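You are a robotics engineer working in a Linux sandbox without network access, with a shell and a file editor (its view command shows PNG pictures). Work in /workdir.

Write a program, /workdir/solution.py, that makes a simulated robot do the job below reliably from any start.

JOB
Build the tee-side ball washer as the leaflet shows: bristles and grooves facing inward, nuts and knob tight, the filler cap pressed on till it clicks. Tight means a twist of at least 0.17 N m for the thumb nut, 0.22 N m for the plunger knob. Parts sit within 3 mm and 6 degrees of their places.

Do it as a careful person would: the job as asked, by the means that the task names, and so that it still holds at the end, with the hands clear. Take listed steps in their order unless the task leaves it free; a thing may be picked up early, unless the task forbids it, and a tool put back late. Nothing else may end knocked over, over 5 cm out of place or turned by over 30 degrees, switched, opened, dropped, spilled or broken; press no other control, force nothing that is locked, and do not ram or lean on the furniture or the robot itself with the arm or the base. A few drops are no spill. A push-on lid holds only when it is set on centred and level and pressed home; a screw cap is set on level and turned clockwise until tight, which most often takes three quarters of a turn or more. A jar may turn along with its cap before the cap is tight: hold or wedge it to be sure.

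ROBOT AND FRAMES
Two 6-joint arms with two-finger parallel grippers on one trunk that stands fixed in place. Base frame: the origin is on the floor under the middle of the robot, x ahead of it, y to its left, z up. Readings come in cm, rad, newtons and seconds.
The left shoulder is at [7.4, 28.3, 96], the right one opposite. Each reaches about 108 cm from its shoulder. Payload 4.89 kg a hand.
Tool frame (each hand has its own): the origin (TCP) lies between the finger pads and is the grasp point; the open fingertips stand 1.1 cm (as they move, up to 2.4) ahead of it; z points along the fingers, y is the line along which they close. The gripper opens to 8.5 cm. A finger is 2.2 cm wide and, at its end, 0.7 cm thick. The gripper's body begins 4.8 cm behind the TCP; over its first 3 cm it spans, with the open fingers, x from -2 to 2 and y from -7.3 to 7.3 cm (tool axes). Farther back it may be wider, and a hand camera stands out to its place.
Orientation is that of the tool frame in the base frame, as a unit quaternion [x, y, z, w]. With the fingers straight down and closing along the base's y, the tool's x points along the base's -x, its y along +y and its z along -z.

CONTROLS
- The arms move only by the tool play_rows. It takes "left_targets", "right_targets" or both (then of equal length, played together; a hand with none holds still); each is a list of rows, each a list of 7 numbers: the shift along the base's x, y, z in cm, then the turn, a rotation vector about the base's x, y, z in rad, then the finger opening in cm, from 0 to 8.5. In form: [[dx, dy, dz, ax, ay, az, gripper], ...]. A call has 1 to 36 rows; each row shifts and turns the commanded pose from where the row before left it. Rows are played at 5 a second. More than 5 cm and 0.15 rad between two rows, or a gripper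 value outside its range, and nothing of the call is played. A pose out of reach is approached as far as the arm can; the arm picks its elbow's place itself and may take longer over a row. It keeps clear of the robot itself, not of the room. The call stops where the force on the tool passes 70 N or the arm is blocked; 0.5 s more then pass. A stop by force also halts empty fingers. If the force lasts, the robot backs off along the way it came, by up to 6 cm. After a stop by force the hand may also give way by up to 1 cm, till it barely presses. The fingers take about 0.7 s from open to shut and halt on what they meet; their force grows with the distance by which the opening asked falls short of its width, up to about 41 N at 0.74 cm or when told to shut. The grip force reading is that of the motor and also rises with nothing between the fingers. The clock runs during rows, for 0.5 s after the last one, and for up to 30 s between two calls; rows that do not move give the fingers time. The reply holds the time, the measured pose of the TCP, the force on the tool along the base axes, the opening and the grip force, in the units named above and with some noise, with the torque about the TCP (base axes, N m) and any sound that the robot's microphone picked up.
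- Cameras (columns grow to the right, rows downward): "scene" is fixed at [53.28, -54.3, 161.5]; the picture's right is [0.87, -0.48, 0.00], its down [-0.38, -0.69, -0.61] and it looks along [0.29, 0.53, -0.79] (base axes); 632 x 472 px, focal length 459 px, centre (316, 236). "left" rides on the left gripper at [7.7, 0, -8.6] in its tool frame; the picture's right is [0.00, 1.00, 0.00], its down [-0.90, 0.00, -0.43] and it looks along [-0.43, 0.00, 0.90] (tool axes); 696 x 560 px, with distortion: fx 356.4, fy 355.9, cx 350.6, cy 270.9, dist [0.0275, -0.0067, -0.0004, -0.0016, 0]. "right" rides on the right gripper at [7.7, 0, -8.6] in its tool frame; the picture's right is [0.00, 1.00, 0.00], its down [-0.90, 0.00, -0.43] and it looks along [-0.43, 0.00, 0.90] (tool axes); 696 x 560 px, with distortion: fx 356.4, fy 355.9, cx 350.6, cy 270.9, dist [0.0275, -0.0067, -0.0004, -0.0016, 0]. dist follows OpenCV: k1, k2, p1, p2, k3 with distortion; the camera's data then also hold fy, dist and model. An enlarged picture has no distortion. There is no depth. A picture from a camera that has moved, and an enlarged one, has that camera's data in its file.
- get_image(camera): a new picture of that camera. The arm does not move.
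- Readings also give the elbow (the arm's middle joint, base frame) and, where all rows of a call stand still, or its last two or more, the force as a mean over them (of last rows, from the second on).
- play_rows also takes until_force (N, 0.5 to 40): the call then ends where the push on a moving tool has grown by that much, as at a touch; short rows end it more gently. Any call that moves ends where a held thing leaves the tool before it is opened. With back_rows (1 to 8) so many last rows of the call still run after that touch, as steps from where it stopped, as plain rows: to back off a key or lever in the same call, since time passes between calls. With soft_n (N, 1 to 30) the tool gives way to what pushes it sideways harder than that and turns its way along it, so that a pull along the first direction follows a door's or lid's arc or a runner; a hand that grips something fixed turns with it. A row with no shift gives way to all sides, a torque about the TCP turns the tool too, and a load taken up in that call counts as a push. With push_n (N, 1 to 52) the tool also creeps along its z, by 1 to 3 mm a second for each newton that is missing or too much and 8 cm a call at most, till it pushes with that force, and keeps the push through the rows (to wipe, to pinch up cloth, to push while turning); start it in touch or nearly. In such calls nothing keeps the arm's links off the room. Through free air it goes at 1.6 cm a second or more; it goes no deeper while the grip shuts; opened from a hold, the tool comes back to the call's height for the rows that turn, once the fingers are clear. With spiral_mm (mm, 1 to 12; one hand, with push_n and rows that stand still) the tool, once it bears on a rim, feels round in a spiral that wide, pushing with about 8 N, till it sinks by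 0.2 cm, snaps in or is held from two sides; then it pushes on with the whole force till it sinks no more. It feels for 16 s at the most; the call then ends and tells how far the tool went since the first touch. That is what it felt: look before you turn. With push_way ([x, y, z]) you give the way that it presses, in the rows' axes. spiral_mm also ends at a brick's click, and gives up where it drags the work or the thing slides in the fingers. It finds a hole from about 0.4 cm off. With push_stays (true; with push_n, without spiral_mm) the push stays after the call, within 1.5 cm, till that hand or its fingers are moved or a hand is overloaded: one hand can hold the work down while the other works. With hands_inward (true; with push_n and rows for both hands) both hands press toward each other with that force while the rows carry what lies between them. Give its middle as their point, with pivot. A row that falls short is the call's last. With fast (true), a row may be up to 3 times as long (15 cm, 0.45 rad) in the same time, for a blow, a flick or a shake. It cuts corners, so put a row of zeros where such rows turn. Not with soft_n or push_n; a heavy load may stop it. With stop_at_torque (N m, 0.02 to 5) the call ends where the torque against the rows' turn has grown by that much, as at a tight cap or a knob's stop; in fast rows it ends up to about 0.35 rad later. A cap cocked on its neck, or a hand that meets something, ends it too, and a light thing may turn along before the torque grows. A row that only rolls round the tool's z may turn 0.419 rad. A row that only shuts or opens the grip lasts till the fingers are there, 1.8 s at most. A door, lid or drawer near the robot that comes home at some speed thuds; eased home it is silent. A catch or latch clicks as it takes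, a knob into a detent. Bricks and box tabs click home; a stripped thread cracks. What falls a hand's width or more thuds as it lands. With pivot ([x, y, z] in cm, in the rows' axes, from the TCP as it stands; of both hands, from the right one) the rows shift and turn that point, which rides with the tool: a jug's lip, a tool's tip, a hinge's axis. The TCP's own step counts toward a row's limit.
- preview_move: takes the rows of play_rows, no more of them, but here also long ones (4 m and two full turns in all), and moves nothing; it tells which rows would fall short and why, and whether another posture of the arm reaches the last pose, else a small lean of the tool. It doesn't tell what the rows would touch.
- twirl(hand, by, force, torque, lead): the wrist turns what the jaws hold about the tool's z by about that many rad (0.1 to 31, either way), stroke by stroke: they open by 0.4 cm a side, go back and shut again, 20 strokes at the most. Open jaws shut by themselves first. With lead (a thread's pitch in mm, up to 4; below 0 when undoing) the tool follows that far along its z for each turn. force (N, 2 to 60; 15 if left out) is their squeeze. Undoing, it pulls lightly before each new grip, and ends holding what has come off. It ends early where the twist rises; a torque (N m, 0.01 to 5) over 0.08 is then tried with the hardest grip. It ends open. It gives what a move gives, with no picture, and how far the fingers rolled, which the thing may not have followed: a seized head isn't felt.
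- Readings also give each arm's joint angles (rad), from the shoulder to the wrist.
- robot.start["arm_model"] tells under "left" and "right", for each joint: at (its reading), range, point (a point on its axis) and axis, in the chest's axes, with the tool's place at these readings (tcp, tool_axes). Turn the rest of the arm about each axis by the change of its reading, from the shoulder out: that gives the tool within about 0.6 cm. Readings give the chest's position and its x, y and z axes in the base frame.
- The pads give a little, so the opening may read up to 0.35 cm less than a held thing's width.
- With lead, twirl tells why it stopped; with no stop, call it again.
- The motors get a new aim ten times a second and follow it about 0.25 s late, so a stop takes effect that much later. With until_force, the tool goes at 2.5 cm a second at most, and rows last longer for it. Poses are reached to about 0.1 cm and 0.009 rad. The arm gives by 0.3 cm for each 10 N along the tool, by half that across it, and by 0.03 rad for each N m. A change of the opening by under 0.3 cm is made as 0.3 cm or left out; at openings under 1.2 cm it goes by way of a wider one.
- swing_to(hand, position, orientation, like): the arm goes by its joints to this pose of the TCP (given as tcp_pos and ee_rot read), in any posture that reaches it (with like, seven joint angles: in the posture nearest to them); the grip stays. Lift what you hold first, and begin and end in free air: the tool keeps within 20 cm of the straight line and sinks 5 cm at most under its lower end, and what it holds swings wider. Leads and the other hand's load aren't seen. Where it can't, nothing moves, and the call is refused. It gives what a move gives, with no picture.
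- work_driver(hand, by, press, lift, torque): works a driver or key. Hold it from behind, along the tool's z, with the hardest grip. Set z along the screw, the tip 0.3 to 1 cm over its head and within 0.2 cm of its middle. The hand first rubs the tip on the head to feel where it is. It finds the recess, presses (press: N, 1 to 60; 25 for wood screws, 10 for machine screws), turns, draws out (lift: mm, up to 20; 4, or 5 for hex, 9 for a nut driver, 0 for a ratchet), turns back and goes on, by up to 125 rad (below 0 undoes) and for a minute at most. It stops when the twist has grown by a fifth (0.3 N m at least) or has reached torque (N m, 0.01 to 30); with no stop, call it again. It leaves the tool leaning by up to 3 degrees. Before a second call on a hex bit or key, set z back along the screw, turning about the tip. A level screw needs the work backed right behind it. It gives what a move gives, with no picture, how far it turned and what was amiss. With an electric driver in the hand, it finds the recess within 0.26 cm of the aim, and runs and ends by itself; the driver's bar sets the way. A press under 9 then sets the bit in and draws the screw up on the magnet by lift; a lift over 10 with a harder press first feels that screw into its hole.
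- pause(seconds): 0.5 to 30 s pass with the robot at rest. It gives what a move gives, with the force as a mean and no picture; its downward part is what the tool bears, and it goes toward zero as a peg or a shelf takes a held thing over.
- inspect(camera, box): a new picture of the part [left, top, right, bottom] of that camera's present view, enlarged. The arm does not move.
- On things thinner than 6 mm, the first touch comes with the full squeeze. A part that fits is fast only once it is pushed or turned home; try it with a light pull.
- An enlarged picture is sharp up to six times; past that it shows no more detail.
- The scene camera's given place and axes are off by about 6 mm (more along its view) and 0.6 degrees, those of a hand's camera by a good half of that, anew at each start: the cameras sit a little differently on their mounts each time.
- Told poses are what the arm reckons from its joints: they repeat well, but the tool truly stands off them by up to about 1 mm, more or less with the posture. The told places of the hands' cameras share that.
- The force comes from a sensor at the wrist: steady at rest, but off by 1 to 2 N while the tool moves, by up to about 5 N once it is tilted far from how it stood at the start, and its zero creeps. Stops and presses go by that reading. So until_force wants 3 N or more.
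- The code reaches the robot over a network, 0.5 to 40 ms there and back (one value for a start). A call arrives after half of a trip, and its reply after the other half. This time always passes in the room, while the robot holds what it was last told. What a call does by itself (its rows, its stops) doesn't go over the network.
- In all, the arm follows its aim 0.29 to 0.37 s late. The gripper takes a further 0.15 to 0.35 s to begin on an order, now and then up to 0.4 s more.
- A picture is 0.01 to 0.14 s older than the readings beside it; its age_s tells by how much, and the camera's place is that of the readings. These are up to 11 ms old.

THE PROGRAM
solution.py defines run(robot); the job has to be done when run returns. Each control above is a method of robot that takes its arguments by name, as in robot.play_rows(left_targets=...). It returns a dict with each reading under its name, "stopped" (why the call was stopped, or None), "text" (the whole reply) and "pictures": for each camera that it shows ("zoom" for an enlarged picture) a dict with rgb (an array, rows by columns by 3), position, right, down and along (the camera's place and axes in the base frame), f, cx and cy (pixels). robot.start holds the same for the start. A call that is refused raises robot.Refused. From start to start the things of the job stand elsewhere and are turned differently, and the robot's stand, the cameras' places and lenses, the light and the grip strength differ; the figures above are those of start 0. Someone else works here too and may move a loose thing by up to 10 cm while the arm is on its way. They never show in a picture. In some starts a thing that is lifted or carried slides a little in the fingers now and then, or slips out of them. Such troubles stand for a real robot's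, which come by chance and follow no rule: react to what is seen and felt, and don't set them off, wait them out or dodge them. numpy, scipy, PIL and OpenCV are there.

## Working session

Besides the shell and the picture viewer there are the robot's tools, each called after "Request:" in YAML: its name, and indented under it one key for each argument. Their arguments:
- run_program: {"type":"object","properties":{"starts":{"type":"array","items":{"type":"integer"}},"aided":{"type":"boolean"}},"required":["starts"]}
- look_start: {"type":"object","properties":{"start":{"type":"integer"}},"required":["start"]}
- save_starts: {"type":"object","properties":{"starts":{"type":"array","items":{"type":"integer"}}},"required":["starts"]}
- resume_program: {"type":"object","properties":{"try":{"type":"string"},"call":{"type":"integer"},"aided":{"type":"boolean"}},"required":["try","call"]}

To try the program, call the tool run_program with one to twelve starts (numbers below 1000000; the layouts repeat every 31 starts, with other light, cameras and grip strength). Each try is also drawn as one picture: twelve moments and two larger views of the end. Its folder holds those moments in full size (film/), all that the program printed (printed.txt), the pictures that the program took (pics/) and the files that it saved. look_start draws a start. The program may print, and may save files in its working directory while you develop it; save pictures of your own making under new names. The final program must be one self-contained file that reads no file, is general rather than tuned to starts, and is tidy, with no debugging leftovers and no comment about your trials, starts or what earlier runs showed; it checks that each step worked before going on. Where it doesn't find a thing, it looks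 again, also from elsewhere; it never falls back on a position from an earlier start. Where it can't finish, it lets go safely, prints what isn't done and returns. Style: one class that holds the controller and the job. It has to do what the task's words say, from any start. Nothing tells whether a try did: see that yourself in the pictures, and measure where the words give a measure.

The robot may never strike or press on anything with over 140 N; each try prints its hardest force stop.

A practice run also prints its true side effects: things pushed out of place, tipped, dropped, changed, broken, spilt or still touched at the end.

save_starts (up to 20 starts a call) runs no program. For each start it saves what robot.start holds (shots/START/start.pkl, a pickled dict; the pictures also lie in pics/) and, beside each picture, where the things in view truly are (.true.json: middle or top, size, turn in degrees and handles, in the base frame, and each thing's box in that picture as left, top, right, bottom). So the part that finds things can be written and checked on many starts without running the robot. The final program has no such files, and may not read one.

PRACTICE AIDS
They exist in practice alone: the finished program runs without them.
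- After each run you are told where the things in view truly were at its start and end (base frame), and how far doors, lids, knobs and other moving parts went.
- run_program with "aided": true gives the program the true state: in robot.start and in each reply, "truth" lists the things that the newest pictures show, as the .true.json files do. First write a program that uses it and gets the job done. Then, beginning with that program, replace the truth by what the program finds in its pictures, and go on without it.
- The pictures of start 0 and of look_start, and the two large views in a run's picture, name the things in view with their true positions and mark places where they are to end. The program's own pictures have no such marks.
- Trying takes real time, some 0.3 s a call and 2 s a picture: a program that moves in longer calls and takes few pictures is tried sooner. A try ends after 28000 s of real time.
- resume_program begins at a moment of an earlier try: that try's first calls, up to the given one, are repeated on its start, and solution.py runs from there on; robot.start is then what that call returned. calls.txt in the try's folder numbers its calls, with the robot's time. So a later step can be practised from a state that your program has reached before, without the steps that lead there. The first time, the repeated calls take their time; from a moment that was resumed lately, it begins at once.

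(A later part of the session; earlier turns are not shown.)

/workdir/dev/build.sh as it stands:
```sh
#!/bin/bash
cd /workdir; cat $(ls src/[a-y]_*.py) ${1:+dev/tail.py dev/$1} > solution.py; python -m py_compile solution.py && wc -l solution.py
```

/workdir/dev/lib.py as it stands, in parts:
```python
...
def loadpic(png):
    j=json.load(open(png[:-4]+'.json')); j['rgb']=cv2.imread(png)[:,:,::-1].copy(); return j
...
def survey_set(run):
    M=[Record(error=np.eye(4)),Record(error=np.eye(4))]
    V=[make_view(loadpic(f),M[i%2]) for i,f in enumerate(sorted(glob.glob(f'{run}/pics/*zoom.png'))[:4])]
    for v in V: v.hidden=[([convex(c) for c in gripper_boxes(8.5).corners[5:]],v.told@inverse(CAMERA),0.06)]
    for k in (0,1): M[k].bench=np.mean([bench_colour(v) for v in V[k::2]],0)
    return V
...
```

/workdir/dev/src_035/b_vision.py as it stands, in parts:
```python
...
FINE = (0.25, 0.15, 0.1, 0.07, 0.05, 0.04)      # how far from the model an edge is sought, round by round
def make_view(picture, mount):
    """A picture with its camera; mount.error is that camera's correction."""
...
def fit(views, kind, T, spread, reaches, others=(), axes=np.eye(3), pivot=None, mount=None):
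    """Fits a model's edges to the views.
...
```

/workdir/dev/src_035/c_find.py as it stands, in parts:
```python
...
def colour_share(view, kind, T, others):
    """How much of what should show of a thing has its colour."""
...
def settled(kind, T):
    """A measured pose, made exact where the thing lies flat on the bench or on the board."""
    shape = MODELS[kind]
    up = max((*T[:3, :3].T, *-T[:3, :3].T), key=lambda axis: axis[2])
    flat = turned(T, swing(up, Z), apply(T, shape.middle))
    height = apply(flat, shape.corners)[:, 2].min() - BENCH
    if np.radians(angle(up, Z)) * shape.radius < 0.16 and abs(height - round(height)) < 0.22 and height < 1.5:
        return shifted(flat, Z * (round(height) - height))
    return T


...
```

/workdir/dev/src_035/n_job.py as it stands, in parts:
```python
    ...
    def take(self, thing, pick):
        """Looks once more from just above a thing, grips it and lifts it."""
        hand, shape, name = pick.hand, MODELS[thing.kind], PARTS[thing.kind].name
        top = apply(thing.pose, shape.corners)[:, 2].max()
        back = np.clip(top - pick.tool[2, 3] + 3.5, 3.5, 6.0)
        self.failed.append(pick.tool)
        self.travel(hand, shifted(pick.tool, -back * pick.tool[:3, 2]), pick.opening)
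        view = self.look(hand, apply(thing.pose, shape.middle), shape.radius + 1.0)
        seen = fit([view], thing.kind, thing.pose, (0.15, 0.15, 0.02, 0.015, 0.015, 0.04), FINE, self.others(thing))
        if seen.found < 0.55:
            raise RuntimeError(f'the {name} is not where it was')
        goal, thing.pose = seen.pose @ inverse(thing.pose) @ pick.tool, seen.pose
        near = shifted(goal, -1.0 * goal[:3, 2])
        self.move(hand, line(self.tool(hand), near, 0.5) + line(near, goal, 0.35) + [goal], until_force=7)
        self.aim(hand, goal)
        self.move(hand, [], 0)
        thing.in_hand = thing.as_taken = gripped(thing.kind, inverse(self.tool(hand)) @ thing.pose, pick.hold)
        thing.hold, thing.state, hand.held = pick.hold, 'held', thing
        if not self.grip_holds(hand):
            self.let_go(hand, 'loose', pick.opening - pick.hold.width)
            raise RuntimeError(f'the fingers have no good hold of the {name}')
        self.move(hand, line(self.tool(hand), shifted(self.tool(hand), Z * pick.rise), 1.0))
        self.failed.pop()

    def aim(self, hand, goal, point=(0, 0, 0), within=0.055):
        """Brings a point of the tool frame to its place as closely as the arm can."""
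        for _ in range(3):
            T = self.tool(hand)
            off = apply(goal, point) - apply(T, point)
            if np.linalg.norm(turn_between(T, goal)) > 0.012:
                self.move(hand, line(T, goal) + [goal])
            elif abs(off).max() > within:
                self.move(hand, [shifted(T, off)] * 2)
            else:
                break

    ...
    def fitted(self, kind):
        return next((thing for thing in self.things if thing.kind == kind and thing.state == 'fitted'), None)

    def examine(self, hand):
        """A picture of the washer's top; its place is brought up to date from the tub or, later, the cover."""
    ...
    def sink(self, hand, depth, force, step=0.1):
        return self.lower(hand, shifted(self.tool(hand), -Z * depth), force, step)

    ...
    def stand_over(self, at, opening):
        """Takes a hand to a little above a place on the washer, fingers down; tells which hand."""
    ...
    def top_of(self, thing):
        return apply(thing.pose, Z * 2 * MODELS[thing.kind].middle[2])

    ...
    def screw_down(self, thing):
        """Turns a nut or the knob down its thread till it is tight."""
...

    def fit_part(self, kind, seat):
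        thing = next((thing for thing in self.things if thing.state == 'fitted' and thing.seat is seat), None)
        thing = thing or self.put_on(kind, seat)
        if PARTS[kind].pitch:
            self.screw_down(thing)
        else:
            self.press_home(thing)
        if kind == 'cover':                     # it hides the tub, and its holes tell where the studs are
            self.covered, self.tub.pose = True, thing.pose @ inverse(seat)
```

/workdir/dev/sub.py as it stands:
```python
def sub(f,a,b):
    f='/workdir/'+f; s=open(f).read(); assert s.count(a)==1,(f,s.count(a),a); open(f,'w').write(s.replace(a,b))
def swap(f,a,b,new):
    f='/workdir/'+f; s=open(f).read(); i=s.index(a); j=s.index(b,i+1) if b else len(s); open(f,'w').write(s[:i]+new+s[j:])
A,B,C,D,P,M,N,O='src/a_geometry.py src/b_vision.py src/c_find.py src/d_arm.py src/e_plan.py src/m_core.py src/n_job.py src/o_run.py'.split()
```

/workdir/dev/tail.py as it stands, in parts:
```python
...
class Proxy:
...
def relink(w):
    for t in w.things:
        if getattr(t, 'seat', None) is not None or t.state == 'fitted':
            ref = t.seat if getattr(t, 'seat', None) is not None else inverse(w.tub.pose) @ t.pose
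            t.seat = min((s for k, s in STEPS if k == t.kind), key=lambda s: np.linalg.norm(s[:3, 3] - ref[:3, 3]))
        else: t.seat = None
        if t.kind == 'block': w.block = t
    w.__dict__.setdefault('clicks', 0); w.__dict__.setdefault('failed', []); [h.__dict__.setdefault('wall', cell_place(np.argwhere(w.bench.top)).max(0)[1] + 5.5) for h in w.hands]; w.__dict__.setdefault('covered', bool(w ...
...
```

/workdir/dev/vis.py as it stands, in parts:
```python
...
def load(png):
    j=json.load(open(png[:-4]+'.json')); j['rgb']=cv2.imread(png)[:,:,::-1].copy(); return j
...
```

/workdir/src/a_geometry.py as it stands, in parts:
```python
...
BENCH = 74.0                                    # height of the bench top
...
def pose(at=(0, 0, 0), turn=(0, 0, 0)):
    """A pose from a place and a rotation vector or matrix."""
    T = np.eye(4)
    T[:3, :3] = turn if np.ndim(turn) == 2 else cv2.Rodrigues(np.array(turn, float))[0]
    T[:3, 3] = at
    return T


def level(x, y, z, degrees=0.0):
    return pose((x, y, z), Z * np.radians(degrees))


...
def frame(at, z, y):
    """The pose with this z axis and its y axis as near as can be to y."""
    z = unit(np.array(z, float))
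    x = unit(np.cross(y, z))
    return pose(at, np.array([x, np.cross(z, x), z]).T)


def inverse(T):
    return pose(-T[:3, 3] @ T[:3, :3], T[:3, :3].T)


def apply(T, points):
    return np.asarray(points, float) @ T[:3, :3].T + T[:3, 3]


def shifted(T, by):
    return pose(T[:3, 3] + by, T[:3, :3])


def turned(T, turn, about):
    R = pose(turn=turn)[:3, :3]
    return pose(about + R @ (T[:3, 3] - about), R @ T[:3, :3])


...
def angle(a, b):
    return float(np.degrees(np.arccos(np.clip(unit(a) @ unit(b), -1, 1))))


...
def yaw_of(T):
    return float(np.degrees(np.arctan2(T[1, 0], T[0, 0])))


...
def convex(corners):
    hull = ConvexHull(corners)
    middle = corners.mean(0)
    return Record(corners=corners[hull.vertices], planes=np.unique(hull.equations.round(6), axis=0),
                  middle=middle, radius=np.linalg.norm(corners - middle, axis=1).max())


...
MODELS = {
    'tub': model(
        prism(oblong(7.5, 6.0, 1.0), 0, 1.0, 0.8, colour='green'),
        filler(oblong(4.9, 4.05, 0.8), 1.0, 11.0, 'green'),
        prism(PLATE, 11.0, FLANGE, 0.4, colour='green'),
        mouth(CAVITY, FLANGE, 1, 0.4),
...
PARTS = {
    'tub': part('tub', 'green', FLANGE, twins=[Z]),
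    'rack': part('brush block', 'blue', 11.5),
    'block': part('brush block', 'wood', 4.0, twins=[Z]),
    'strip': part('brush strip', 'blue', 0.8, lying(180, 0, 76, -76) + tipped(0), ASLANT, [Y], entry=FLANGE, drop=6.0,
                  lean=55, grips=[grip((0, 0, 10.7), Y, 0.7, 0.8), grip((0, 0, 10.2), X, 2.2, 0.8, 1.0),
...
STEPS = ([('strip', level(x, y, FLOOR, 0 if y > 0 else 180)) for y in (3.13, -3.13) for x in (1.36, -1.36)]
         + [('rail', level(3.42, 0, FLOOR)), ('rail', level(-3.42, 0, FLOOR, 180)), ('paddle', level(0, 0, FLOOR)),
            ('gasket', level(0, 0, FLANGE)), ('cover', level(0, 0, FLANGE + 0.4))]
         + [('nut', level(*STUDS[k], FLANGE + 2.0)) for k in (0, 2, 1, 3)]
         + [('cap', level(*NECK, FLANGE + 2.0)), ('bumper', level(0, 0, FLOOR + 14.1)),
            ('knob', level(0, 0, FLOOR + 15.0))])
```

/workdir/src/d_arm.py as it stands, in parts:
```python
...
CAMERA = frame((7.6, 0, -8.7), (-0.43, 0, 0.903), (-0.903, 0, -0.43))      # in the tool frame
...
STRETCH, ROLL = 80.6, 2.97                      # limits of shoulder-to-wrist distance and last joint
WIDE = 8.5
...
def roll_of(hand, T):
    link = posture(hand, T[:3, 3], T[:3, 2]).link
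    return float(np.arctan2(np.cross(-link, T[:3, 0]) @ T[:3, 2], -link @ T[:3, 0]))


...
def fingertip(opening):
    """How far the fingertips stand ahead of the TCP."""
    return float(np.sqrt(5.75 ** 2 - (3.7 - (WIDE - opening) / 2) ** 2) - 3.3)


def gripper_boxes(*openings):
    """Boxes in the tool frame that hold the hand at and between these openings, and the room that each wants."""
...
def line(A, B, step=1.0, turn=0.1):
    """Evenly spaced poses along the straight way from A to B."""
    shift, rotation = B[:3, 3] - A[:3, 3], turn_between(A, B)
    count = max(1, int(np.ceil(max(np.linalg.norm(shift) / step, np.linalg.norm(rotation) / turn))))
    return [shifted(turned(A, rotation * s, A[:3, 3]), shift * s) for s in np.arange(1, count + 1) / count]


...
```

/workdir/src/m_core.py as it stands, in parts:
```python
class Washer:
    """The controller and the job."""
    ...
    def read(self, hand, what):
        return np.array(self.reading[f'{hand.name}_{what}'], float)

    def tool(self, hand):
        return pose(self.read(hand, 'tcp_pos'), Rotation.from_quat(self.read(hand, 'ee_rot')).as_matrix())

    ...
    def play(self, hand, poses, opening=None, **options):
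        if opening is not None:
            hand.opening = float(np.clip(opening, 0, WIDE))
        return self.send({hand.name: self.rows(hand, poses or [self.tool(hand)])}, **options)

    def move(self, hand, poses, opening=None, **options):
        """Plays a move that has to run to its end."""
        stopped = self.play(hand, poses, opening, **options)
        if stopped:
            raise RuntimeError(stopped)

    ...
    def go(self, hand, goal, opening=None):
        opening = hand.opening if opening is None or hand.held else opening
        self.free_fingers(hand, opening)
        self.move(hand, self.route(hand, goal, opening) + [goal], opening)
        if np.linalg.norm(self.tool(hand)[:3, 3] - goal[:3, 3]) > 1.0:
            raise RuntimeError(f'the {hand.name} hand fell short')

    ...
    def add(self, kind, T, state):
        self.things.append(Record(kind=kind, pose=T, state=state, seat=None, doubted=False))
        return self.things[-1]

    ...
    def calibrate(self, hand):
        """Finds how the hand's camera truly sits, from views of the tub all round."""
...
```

```bash
cd /workdir/dev; cp -r ../src src_044; python - <<'EOF'
from sub import *
sub(C,'''    if np.radians(angle(up, Z)) * shape.radius < 0.16 and abs(height - round(height)) < 0.22 and height < 1.5:
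''','''    if np.radians(angle(up, Z)) * shape.radius < 0.16 and (abs(height) < 0.33 or abs(height - 1) < 0.22):
''')
sub(N,'''        self.aim(hand, goal)
        self.move(hand, [], 0)
''','''        self.aim(hand, goal)
        if pick.hold.depth < 0.3 and self.tip_height(hand, pick.hold.width) < 0.5:
            self.feel_bench(hand, thing, pick.hold.width)
        self.move(hand, [], 0)
''')
sub(N,'''    def aim(self, hand, goal,''','''    def tip_height(self, hand, opening):
        return apply(self.tool(hand), gripper_boxes(opening).corners)[..., 2].min() - BENCH

    def feel_bench(self, hand, thing, width):
        """Sets the fingers around a thin thing by touch, so that they close just clear of the bench."""
        if self.sink(hand, self.tip_height(hand, hand.opening) + 0.45, 3, 0.05):
            felt = self.tip_height(hand, hand.opening)
            lowest = apply(thing.pose, MODELS[thing.kind].corners)[:, 2].min() - BENCH
            thing.pose = shifted(thing.pose, Z * (felt - lowest))
        self.move(hand, [shifted(self.tool(hand), Z * (fingertip(width) - fingertip(hand.opening)))] * 2)

    def aim(self, hand, goal,''')
sub(N,'''    def fit_part(self, kind, seat):''','''    def skew(self, hand, thing):
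        """Measures a part that can turn on the plunger rod; tells by how many degrees it is off its line."""
        view, others = self.examine(hand), self.others(thing)
        seat, spread = self.tub.pose @ thing.seat, (0.1, 0.1, 1e-3, 1e-4, 1e-4, 0.1)
        results = [fit([view], thing.kind, seat @ level(0, 0, 0, degrees), spread, (0.4,) + FINE, others)
                   for degrees in range(-90, 90, 10)]
        best = max(results, key=lambda result: result.found + colour_share(view, thing.kind, result.pose, others))
        if best.found < 0.5:
            raise RuntimeError(f'the {PARTS[thing.kind].name} does not show clearly')
        thing.pose = best.pose
        return yaw_of(inverse(seat) @ best.pose)

    def fit_part(self, kind, seat):''')
EOF
cat > w17.py <<'EOF'
from lib import *
TUB={'043_start1056':(75.2,2.0,14,-167),'043_start1087':(75,1.7,13,-168),'043_start1092':(68.7,7.7,93,-88),'043_start1095':(68.7,7.9,-59,123),'043_start1098':(72.9,2,124,125),'043_start1115':(73.2,4.3,-127,-129),'043_start1107':(76.7,2.6,148,149),'043_start1104':(71.1,4.4,-50,-48),'043_start1102':(70.5,4.6,-9,-8),'043_start1086':(69.4,5.7,146,147),'043_start1108':(72.4,3.5,56,-126),'043_start1111':(70.3,6.4,-19,163),
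'044_start1111':(71.2,7.5,-33,44),'044_start1085':(72.2,4.6,164,-16),'044_start1088':(70.4,5.9,122,-59),'044_start1089':(69.1,7.5,99,98),'044_start1090':(71.7,3.9,-29,-28),'044_start1091':(75,1.8,-11,-9),'044_start1093':(70.8,-4.6,88,-92),'044_start1096':(72.5,4.2,-114,-116),'044_start1097':(68.3,6,-71,-72),'044_start1099':(70.9,-4,-91,-93),'044_start1100':(69,7.9,-77,103)}
def rebuild(name):
    run_='/workdir/runs/'+name; st=pickle.load(open(f'/workdir/shots/{int(name[9:])%31}/start.pkl','rb'))
    class R: start=st; Refused=KeyError
    w=Washer(R); files=sorted(glob.glob(f'{run_}/pics/*_zoom.png'),key=lambda f:int(f.split('/')[-1].split('_')[0]))
    def view(f,mount,op):
        v=make_view(loadpic(f),mount); v.hidden=[([convex(c) for c in gripper_boxes(op).corners[5:]],v.told@inverse(CAMERA),0.06)]; return v
    V=survey_set(run_)
    for k,h in enumerate(w.hands): h.mount.bench=V[k].mount.bench
    w.tub=w.add('tub',np.eye(4),'standing'); it=iter(files[4:14])
    w.travel=w.viewpoint=lambda *a,**k:None; w.look=lambda hand,*a: view(next(it),hand.mount,8.5)
    for h in w.hands[::-1]: w.calibrate(h)
    del w.travel,w.viewpoint,w.look
    x,y,yaw,_=TUB[name]; w.tub.pose=level(x,y,BENCH,yaw); w.covered=True
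    for kind,seat in STEPS: w.add(kind,w.tub.pose@seat,'fitted').seat=seat
    return w,files,view
if __name__=='__main__':
  for name in list(TUB)[int(sys.argv[1])::2]:
    w,files,view=rebuild(name); out=[]
    pickle.dump({k:v for k,v in w.__dict__.items() if k not in('robot','reading','mishaps')},open(f'/tmp/end_{name}.pkl','wb'))
    for f in files[-3:]:
        v=view(f,w.right.mount,5.3); w.look=lambda *a: v; b=w.fitted('bumper'); t=time.process_time()
        try:
            s=w.skew(w.right,b); r=fit([v],'bumper',b.pose,(0.1,0.1,1e-3,1e-4,1e-4,0.1),FINE,w.others(b))
            out.append(f"{s:6.1f} f{r.found:.2f} n{r.count} c{colour_share(v,'bumper',b.pose,w.others(b)):.2f}")
        except RuntimeError as e: out.append(str(e))
    print(name[2:3],name[-4:],'true',(TUB[name][3]-TUB[name][2]+90)%180-90,'|'.join(out),f'{time.process_time()-t:.0f}s',flush=True)
EOF
export OMP_NUM_THREADS=1 OPENBLAS_NUM_THREADS=1; python w17.py 0 & python w17.py 1; wait
```

```text
3 1087 true -1 the tub is not where it was|the tub is not where it was|the tub is not where it was 0s
3 1056 true -1   -1.4 f0.58 n33 c0.80|   1.1 f0.52 n52 c0.72|the tub is not where it was 0s
3 1095 true 2   -1.6 f0.96 n51 c0.55|  -1.9 f1.00 n35 c0.50|   1.8 f0.94 n54 c0.68 1s
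3 1092 true -1   -3.4 f0.88 n33 c0.88|  -3.5 f0.93 n44 c0.73|  -0.2 f1.00 n56 c0.72 1s
3 1115 true -2 the tub is not where it was|  -1.3 f0.83 n35 c0.88|the tub is not where it was 0s
3 1098 true 1   -2.8 f0.98 n54 c0.76|  -2.8 f1.00 n55 c0.77|the tub is not where it was 0s
3 1104 true 2   -1.8 f0.95 n55 c0.71|  -3.2 f0.88 n33 c0.42|   1.6 f1.00 n56 c0.71 1s
3 1107 true 1   -1.4 f1.00 n56 c0.78|  -1.2 f0.94 n49 c0.56|   1.6 f1.00 n48 c0.49 1s
3 1086 true 1   -1.8 f0.95 n56 c0.49|  -2.5 f0.98 n50 c0.38|   0.4 f0.98 n51 c0.54 1s
3 1102 true 1   -1.9 f1.00 n54 c0.69|  -1.9 f1.00 n54 c0.72|   1.5 f0.96 n53 c0.66 1s
3 1111 true 2   -1.7 f1.00 n56 c0.54|  -1.6 f0.96 n51 c0.41|   1.9 f1.00 n54 c0.70 1s
3 1108 true -2   -2.7 f0.94 n33 c0.93|  -3.1 f1.00 n53 c0.89|  -1.9 f0.97 n35 c0.53 1s
4 1085 true 0   -2.7 f0.98 n56 c0.84|  -2.1 f1.00 n51 c0.81|   1.0 f0.95 n40 c0.68 1s
4 1111 true 77   -1.2 f0.98 n55 c0.54|  -2.1 f0.92 n49 c0.40|  77.4 f0.91 n34 c0.74 1s
4 1089 true -1   -2.5 f0.92 n49 c0.69|  -3.4 f1.00 n35 c0.64|  -0.5 f1.00 n50 c0.74 1s
4 1088 true -1   -2.7 f0.94 n53 c0.73|  -3.4 f0.94 n35 c0.68|  -1.2 f0.98 n54 c0.57 1s
4 1091 true 2   -2.0 f0.98 n55 c0.36|  -1.9 f1.00 n55 c0.28|   1.6 f0.96 n54 c0.54 1s
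4 1090 true 1   -2.9 f1.00 n55 c0.89|  -2.9 f0.96 n49 c0.82|   1.0 f0.92 n49 c0.65 1s
4 1096 true -2   -3.4 f1.00 n34 c0.93|  -4.4 f0.98 n50 c0.90|  -1.7 f0.95 n37 c0.60 1s
4 1093 true 0   -3.0 f0.92 n48 c0.57|  -2.7 f0.97 n35 c0.71|  -2.3 f0.84 n50 c0.86 1s
4 1099 true -2   -4.2 f0.95 n41 c0.75|  -4.6 f0.88 n33 c0.81|  -1.5 f1.00 n50 c0.80 1s
4 1097 true -1   -2.8 f1.00 n43 c0.68|  -4.9 f1.00 n33 c0.69|  -1.0 f0.98 n53 c0.64 1s
4 1100 true 0  -13.1 f0.60 n53 c0.47|  -3.4 f0.62 n50 c0.53|  81.8 f0.64 n33 c0.42 1s
```

```bash
cd /workdir/dev; python - <<'EOF'
from sub import *
sub(N,'''    def fit_part(self, kind, seat):''','''    def turn_straight(self, hand, bumper, knob, skew):
        """Takes the bumper by its ends and turns it on to its line; clockwise, if far, so as not to undo the knob."""
        hold = PARTS['bumper'].grips[-1]
        turn = -np.radians((skew + 15) % 180 - 15)
        at = apply(bumper.pose, hold.at) + Z * (fingertip(hold.width) - 0.2)
        G = min((frame(at, -Z, side * bumper.pose[:3, 0]) for side in (1, -1)),
                key=lambda G: abs(roll_of(hand, G) - turn / 2))
        turn = max(turn, roll_of(hand, G) - ROLL + 0.05)
        above = shifted(G, Z * (self.top_of(knob)[2] + 3.5 - at[2]))
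        self.go(hand, above, WIDE)
        self.move(hand, line(above, G, 0.4) + [G], until_force=7)
        self.aim(hand, G)
        self.move(hand, [], hold.width - 0.6)
        if self.read(hand, 'opening') > hold.width - 0.4:
            self.play(hand, line(G, turned(G, Z * turn, at), turn=0.04), stop_at_torque=0.4)
        self.move(hand, [], WIDE)
        self.move(hand, line(self.tool(hand), shifted(self.tool(hand), (above - G)[:3, 3]), 1.0))

    def fit_part(self, kind, seat):''')
s=open('w17.py').read()
s=s.replace("for name in list(TUB)[int(sys.argv[1])::2]:","for name in [n for n in TUB if n[-4:] in '1087 1056 1115 1098 1100 1093']:").replace("view(f,w.right.mount,5.3)","view(f,w.left.mount,5.3)")
open('w17.py','w').write(s)
EOF
python w17.py; mkdir -p states; cp /tmp/end_044_start1111.pkl states/; cat > y4.py <<'EOF'
def run(robot):
    global W
    w=W=Washer(Proxy(robot,540)); d=pickle.load(open('/workdir/dev/states/end_044_start1111.pkl','rb'))
    for h,g in zip(w.hands,d['hands']): h.mount=g.mount; h.opening=float(w.read(h,'opening'))
    w.things=d['things']; w.tub=d['tub']; w.covered=True; relink(w)
    hand=min(w.hands,key=lambda h:np.linalg.norm((w.tool(h)-w.tub.pose)[:2,3])); b,k=w.fitted('bumper'),w.fitted('knob')
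    def tr(): return [(t['name'],t['yaw']) for t in w.robot.truth if t['name'] in('splash bumper','plunger knob','washer tub','ball paddle')]
    for i in range(4):
        w.stand_over(w.top_of(k),5.3); s=w.skew(hand,b); print(hand.name,'skew',s,tr())
        if abs(s)<3.5: break
        w.turn_straight(hand,b,k,s)
    w.screw_down(k); print('after',w.skew(hand,b),tr())
    print(''.join(l[:330]+'\n' for l in open('log.txt') if '>' in l))
EOF
./build.sh y4.py
```

```text
3 1056 true -1   -3.5 f1.00 n31 c0.88|  -3.3 f0.98 n54 c0.86|  -1.8 f1.00 n51 c0.85 1s
3 1087 true -1   -2.0 f0.97 n35 c0.94|  -3.5 f0.98 n55 c0.84|  -1.5 f1.00 n50 c0.81 1s
3 1098 true 1   -2.8 f1.00 n55 c0.87|  -2.8 f1.00 n55 c0.85|   0.5 f1.00 n54 c0.84 1s
3 1115 true -2   -2.6 f0.98 n43 c0.64|  -3.8 f0.94 n33 c0.85|  -4.2 f0.96 n50 c0.52 1s
4 1093 true 0   -7.9 f0.66 n41 c0.59|  -2.9 f0.77 n35 c0.71|  -3.5 f0.57 n49 c0.77 1s
4 1100 true 0   -2.5 f0.98 n56 c0.63|  -2.4 f1.00 n49 c0.67|   0.7 f0.94 n53 c0.73 1s
2298 solution.py
```

Request:
resume_program:
  try: "044_start1111"
  call: 540
  aided: true

```text
start 1111: the program crashed; ended at 1886 s after 0 calls; force stops 0; side effects: none; picture: runs/046_start1111/film.png
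truly, at the start (base frame, cm): washer tub middle [85.7, 10.8, 81.5], turned 3.0 degrees; brush strip middle [84.6, 37.3, 80.4], turned -90.0 degrees; brush strip middle [84.6, 32.3, 80.4], turned -90.0 degrees; brush strip middle [84.6, 27.3, 80.4], turned -90.0 degrees; brush strip middle [84.6, 22.3, 80.4], turned -90.0 degrees; guide rail middle [77.0, 38.4, 80.4], turned -90.0 degrees; guide rail middle [77.0, 33.9, 80.4], turned -90.0 degrees; ball paddle middle [76.9, 24.9, 82.8], turned -90.0 degrees; lid gasket middle [90.3, -5.8, 74.9], turned -25.0 degrees; washer cover middle [69.2, -12.1, 75.6], turned -169.0 degrees; splash bumper middle [64.6, -23.2, 75.2], turned -171.0 degrees; thumb nut middle [72.0, 4.0, 74.5], turned -141.0 degrees; thumb nut middle [60.9, -30.3, 74.5], turned 123.0 degrees; thumb nut middle [86.7, -34.4, 75.5], turned 5.0 degrees; thumb nut middle [97.6, -20.6, 74.5], turned -94.0 degrees; plunger knob middle [101.2, -34.4, 76.0], turned 64.0 degrees
truly, at the end (base frame, cm): washer tub middle [71.1, 7.4, 81.5], turned -33.0 degrees; brush strip middle [68.7, 6.3, 81.2], turned 147.0 degrees; brush strip middle [71.0, 4.7, 81.2], turned 147.0 degrees; brush strip middle [71.3, 10.1, 81.2], turned -33.0 degrees; brush strip middle [73.6, 8.6, 81.2], turned -33.0 degrees; guide rail middle [68.3, 9.3, 81.2], turned 148.0 degrees; guide rail middle [74.0, 5.5, 81.2], turned -33.0 degrees; ball paddle middle [71.2, 7.4, 83.6], turned -33.0 degrees; lid gasket middle [71.2, 7.4, 86.0], turned -33.0 degrees; washer cover middle [71.2, 7.5, 87.8], turned -33.0 degrees; splash bumper middle [71.3, 7.3, 89.9], turned 44.0 degrees; thumb nut middle [69.8, 13.5, 88.3], turned -145.0 degrees; thumb nut middle [64.1, 7.0, 88.3], turned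 139.0 degrees; thumb nut middle [77.2, 8.7, 88.3], turned 23.0 degrees; thumb nut middle [73.6, 0.8, 88.3], turned -24.0 degrees; plunger knob middle [71.2, 7.4, 92.4], turned 84.0 degrees
Traceback (most recent call last):
  File "solution.py", line 2288, in run
    w=W=Washer(Proxy(robot,540)); d=pickle.load(open('/workdir/dev/states/end_044_start1111.pkl','rb'))
        ~~~~~~^^^^^^^^^^^^^^^^^^
  File "solution.py", line 1197, in __init__
    lens = robot.start['pictures'][name]
           ~~~~~~~~~~~~~~~~~~~~~~~^^^^^^
KeyError: 'left'
```

```bash
cd /workdir/dev; python - <<'EOF'
s=open('y4.py').read()
a=s.index("    w=W=Washer("); b=s.index("    hand=min(")
s=s[:a]+"""    w=W=Washer.__new__(Washer); w.__dict__.update(pickle.load(open('/workdir/dev/states/end_044_start1111.pkl','rb')))
    w.robot=Proxy(robot,540); w.reading=robot.pause(seconds=0.5); relink(w); w.mishaps=(RuntimeError,)
    for h in w.hands: h.opening=float(w.read(h,'opening'))
"""+s[b:]
open('y4.py','w').write(s)
EOF
./build.sh y4.py
```

```text
2298 solution.py
```

Request:
resume_program:
  try: "044_start1111"
  call: 540
  aided: true

```text
start 1111: the program ran to its end; ended at 1976 s after 45 calls; force stops 0; side effects: none; picture: runs/047_start1111/film.png
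truly, at the start (base frame, cm): washer tub middle [85.7, 10.8, 81.5], turned 3.0 degrees; brush strip middle [84.6, 37.3, 80.4], turned -90.0 degrees; brush strip middle [84.6, 32.3, 80.4], turned -90.0 degrees; brush strip middle [84.6, 27.3, 80.4], turned -90.0 degrees; brush strip middle [84.6, 22.3, 80.4], turned -90.0 degrees; guide rail middle [77.0, 38.4, 80.4], turned -90.0 degrees; guide rail middle [77.0, 33.9, 80.4], turned -90.0 degrees; ball paddle middle [76.9, 24.9, 82.8], turned -90.0 degrees; lid gasket middle [90.3, -5.8, 74.9], turned -25.0 degrees; washer cover middle [69.2, -12.1, 75.6], turned -169.0 degrees; splash bumper middle [64.6, -23.2, 75.2], turned -171.0 degrees; thumb nut middle [72.0, 4.0, 74.5], turned -141.0 degrees; thumb nut middle [60.9, -30.3, 74.5], turned 123.0 degrees; thumb nut middle [86.7, -34.4, 75.5], turned 5.0 degrees; thumb nut middle [97.6, -20.6, 74.5], turned -94.0 degrees; plunger knob middle [101.2, -34.4, 76.0], turned 64.0 degrees
truly, at the end (base frame, cm): washer tub middle [71.1, 7.4, 81.5], turned -33.0 degrees; ball paddle middle [71.2, 7.4, 83.6], turned -32.0 degrees; lid gasket middle [71.2, 7.4, 86.0], turned -33.0 degrees; washer cover middle [71.2, 7.5, 87.8], turned -33.0 degrees; splash bumper middle [71.2, 7.3, 89.9], turned 28.0 degrees; thumb nut middle [69.8, 13.5, 88.3], turned -145.0 degrees; thumb nut middle [64.1, 7.0, 88.3], turned 139.0 degrees; thumb nut middle [77.2, 8.7, 88.3], turned 23.0 degrees; thumb nut middle [73.6, 0.8, 88.3], turned -24.0 degrees; plunger knob middle [71.2, 7.4, 92.4], turned 68.0 degrees; filler cap middle [69.2, 4.5, 88.5], turned 158.0 degrees; brush block middle [80.9, 29.9, 76.0], turned -90.0 degrees; gasket rest middle [87.4, -14.6, 74.6], turned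 -90.0 degrees; leaflet middle [112.4, 14.3, 87.3], turned -92.0 degrees; parts board middle [78.2, -29.5, 74.5], turned -88.0 degrees
right skew 79.44418696017192 [('washer tub', -33.0), ('ball paddle', -33.0), ('splash bumper', 44.0), ('plunger knob', 84.0)]
right skew 70.04304995980445 [('washer tub', -33.0), ('ball paddle', -35.0), ('splash bumper', 33.0), ('plunger knob', 73.0)]
right skew 61.65134327368193 [('washer tub', -33.0), ('ball paddle', -33.0), ('splash bumper', 32.0), ('plunger knob', 72.0)]
right skew 58.91091701187869 [('washer tub', -33.0), ('ball paddle', -33.0), ('splash bumper', 30.0), ('plunger knob', 70.0)]
after 55.98372452314678 [('washer tub', -33.0), ('ball paddle', -32.0), ('splash bumper', 28.0), ('plunger knob', 68.0)]
[548 1904s/60]    > rows r stop_at_torque=0.4 [71.2, 7.37, 91.17] F [-0.6, -0.1, 0.7] T [-0.05, -0.07, 0.0] op 7.6 gf 19.1 stopped in row 6 (right hand): the torque grew by the amount asked; the commanded pose is now the measured one

[556 1918s/97]    > rows r stop_at_torque=0.4 [71.17, 7.42, 91.16] F [-0.2, 0.0, 0.8] T [0.0, -0.07, 0.0] op 7.64 gf 19.7 stopped in row 3 (right hand): the torque grew by the amount asked; the commanded pose is now the measured one

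[564 1933s/132]    > rows r stop_at_torque=0.4 [71.19, 7.43, 91.2] F [0.1, 0.6, 0.7] T [-0.01, -0.04, -0.03] op 7.64 gf 19.6 stopped in row 4 (right hand): the torque grew by the amount asked; the commanded pose is now the measured one

[575 1952s/177]    > rows r stop_at_torque=0.4 [71.18, 7.41, 91.28] F [-0.2, -0.3, 0.9] T [0.01, -0.1, -0.02] op 7.64 gf 19.1 stopped in row 4 (right hand): the torque grew by the amount asked; the commanded pose is now the measured one

[581 1974s/234]    > twirl r by=15.0 force=15 torque=0.3 lead=1.25 [71.2, 7.47, 94.48] F [0.1, 0.5, 0.7] T [-0.09, -0.02, -0.01] op 5.6 gf 0.1 fingers rolled: 0.087 | strokes: 2 | stopped: the twist at the wrist rose to the torque asked for
```

```bash
cd /workdir && ls src dev | head -150 && wc -l src/* && cat dev/build.sh && cat dev/y4.py
```

```text
dev:
L
a.png
b.png
base0.py
build.sh
drops.py
e1.py
e2.py
e3.py
ends.py
fit0.py
full.py
l0.png
l1.png
l2.png
l3.png
lib.py
loads.py
m0.png
m1.png
m2.png
m9.pkl
mont.py
nuts.py
seq.py
sift_cal.py
solution_035.py
solution_043.py
solution_044.py
src_021
src_034
src_035
src_044
states
sub.py
sum.py
t1.py
t2.py
t3.py
t4.py
t5.py
t6.py
t7.py
tail.py
truth.py
u1.py
u2.py
u3.py
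u4.py
v1.py
v10.py
v11.py
v12.py
v13.py
v14.py
v15.py
v16.py
v17.py
v18.py
v19.py
v2.py
v20.py
v21.py
v22.py
v23.py
v3.py
v30.py
v31.py
v32.py
v33.py
v4.py
v5.py
v6.py
v7.py
v8.py
v9.py
vis.py
w1.py
w10.py
w11.py
w12.py
w13.py
w14.py
w15.py
w16.py
w17.py
w2.py
w3.py
w4.py
w5.py
w6.py
w7.py
w8.py
w9.py
x1.py
x2.py
x3.py
x4.py
x5.py
x6.py
x7.py
x8.py
x9.py
x_survey.py
y1.py
y2.py
y3.py
y4.py

src:
a_geometry.py
b_vision.py
c_find.py
d_arm.py
e_plan.py
m_core.py
n_job.py
o_run.py
   329 src/a_geometry.py
   156 src/b_vision.py
   335 src/c_find.py
   153 src/d_arm.py
   211 src/e_plan.py
   385 src/m_core.py
   480 src/n_job.py
    98 src/o_run.py
  2147 total
#!/bin/bash
cd /workdir; cat $(ls src/[a-y]_*.py) ${1:+dev/tail.py dev/$1} > solution.py; python -m py_compile solution.py && wc -l solution.py
def run(robot):
    global W
    w=W=Washer.__new__(Washer); w.__dict__.update(pickle.load(open('/workdir/dev/states/end_044_start1111.pkl','rb')))
    w.robot=Proxy(robot,540); w.reading=robot.pause(seconds=0.5); relink(w); w.mishaps=(RuntimeError,)
    for h in w.hands: h.opening=float(w.read(h,'opening'))
    hand=min(w.hands,key=lambda h:np.linalg.norm((w.tool(h)-w.tub.pose)[:2,3])); b,k=w.fitted('bumper'),w.fitted('knob')
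    def tr(): return [(t['name'],t['yaw']) for t in w.robot.truth if t['name'] in('splash bumper','plunger knob','washer tub','ball paddle')]
    for i in range(4):
        w.stand_over(w.top_of(k),5.3); s=w.skew(hand,b); print(hand.name,'skew',s,tr())
        if abs(s)<3.5: break
        w.turn_straight(hand,b,k,s)
    w.screw_down(k); print('after',w.skew(hand,b),tr())
    print(''.join(l[:330]+'\n' for l in open('log.txt') if '>' in l))
```

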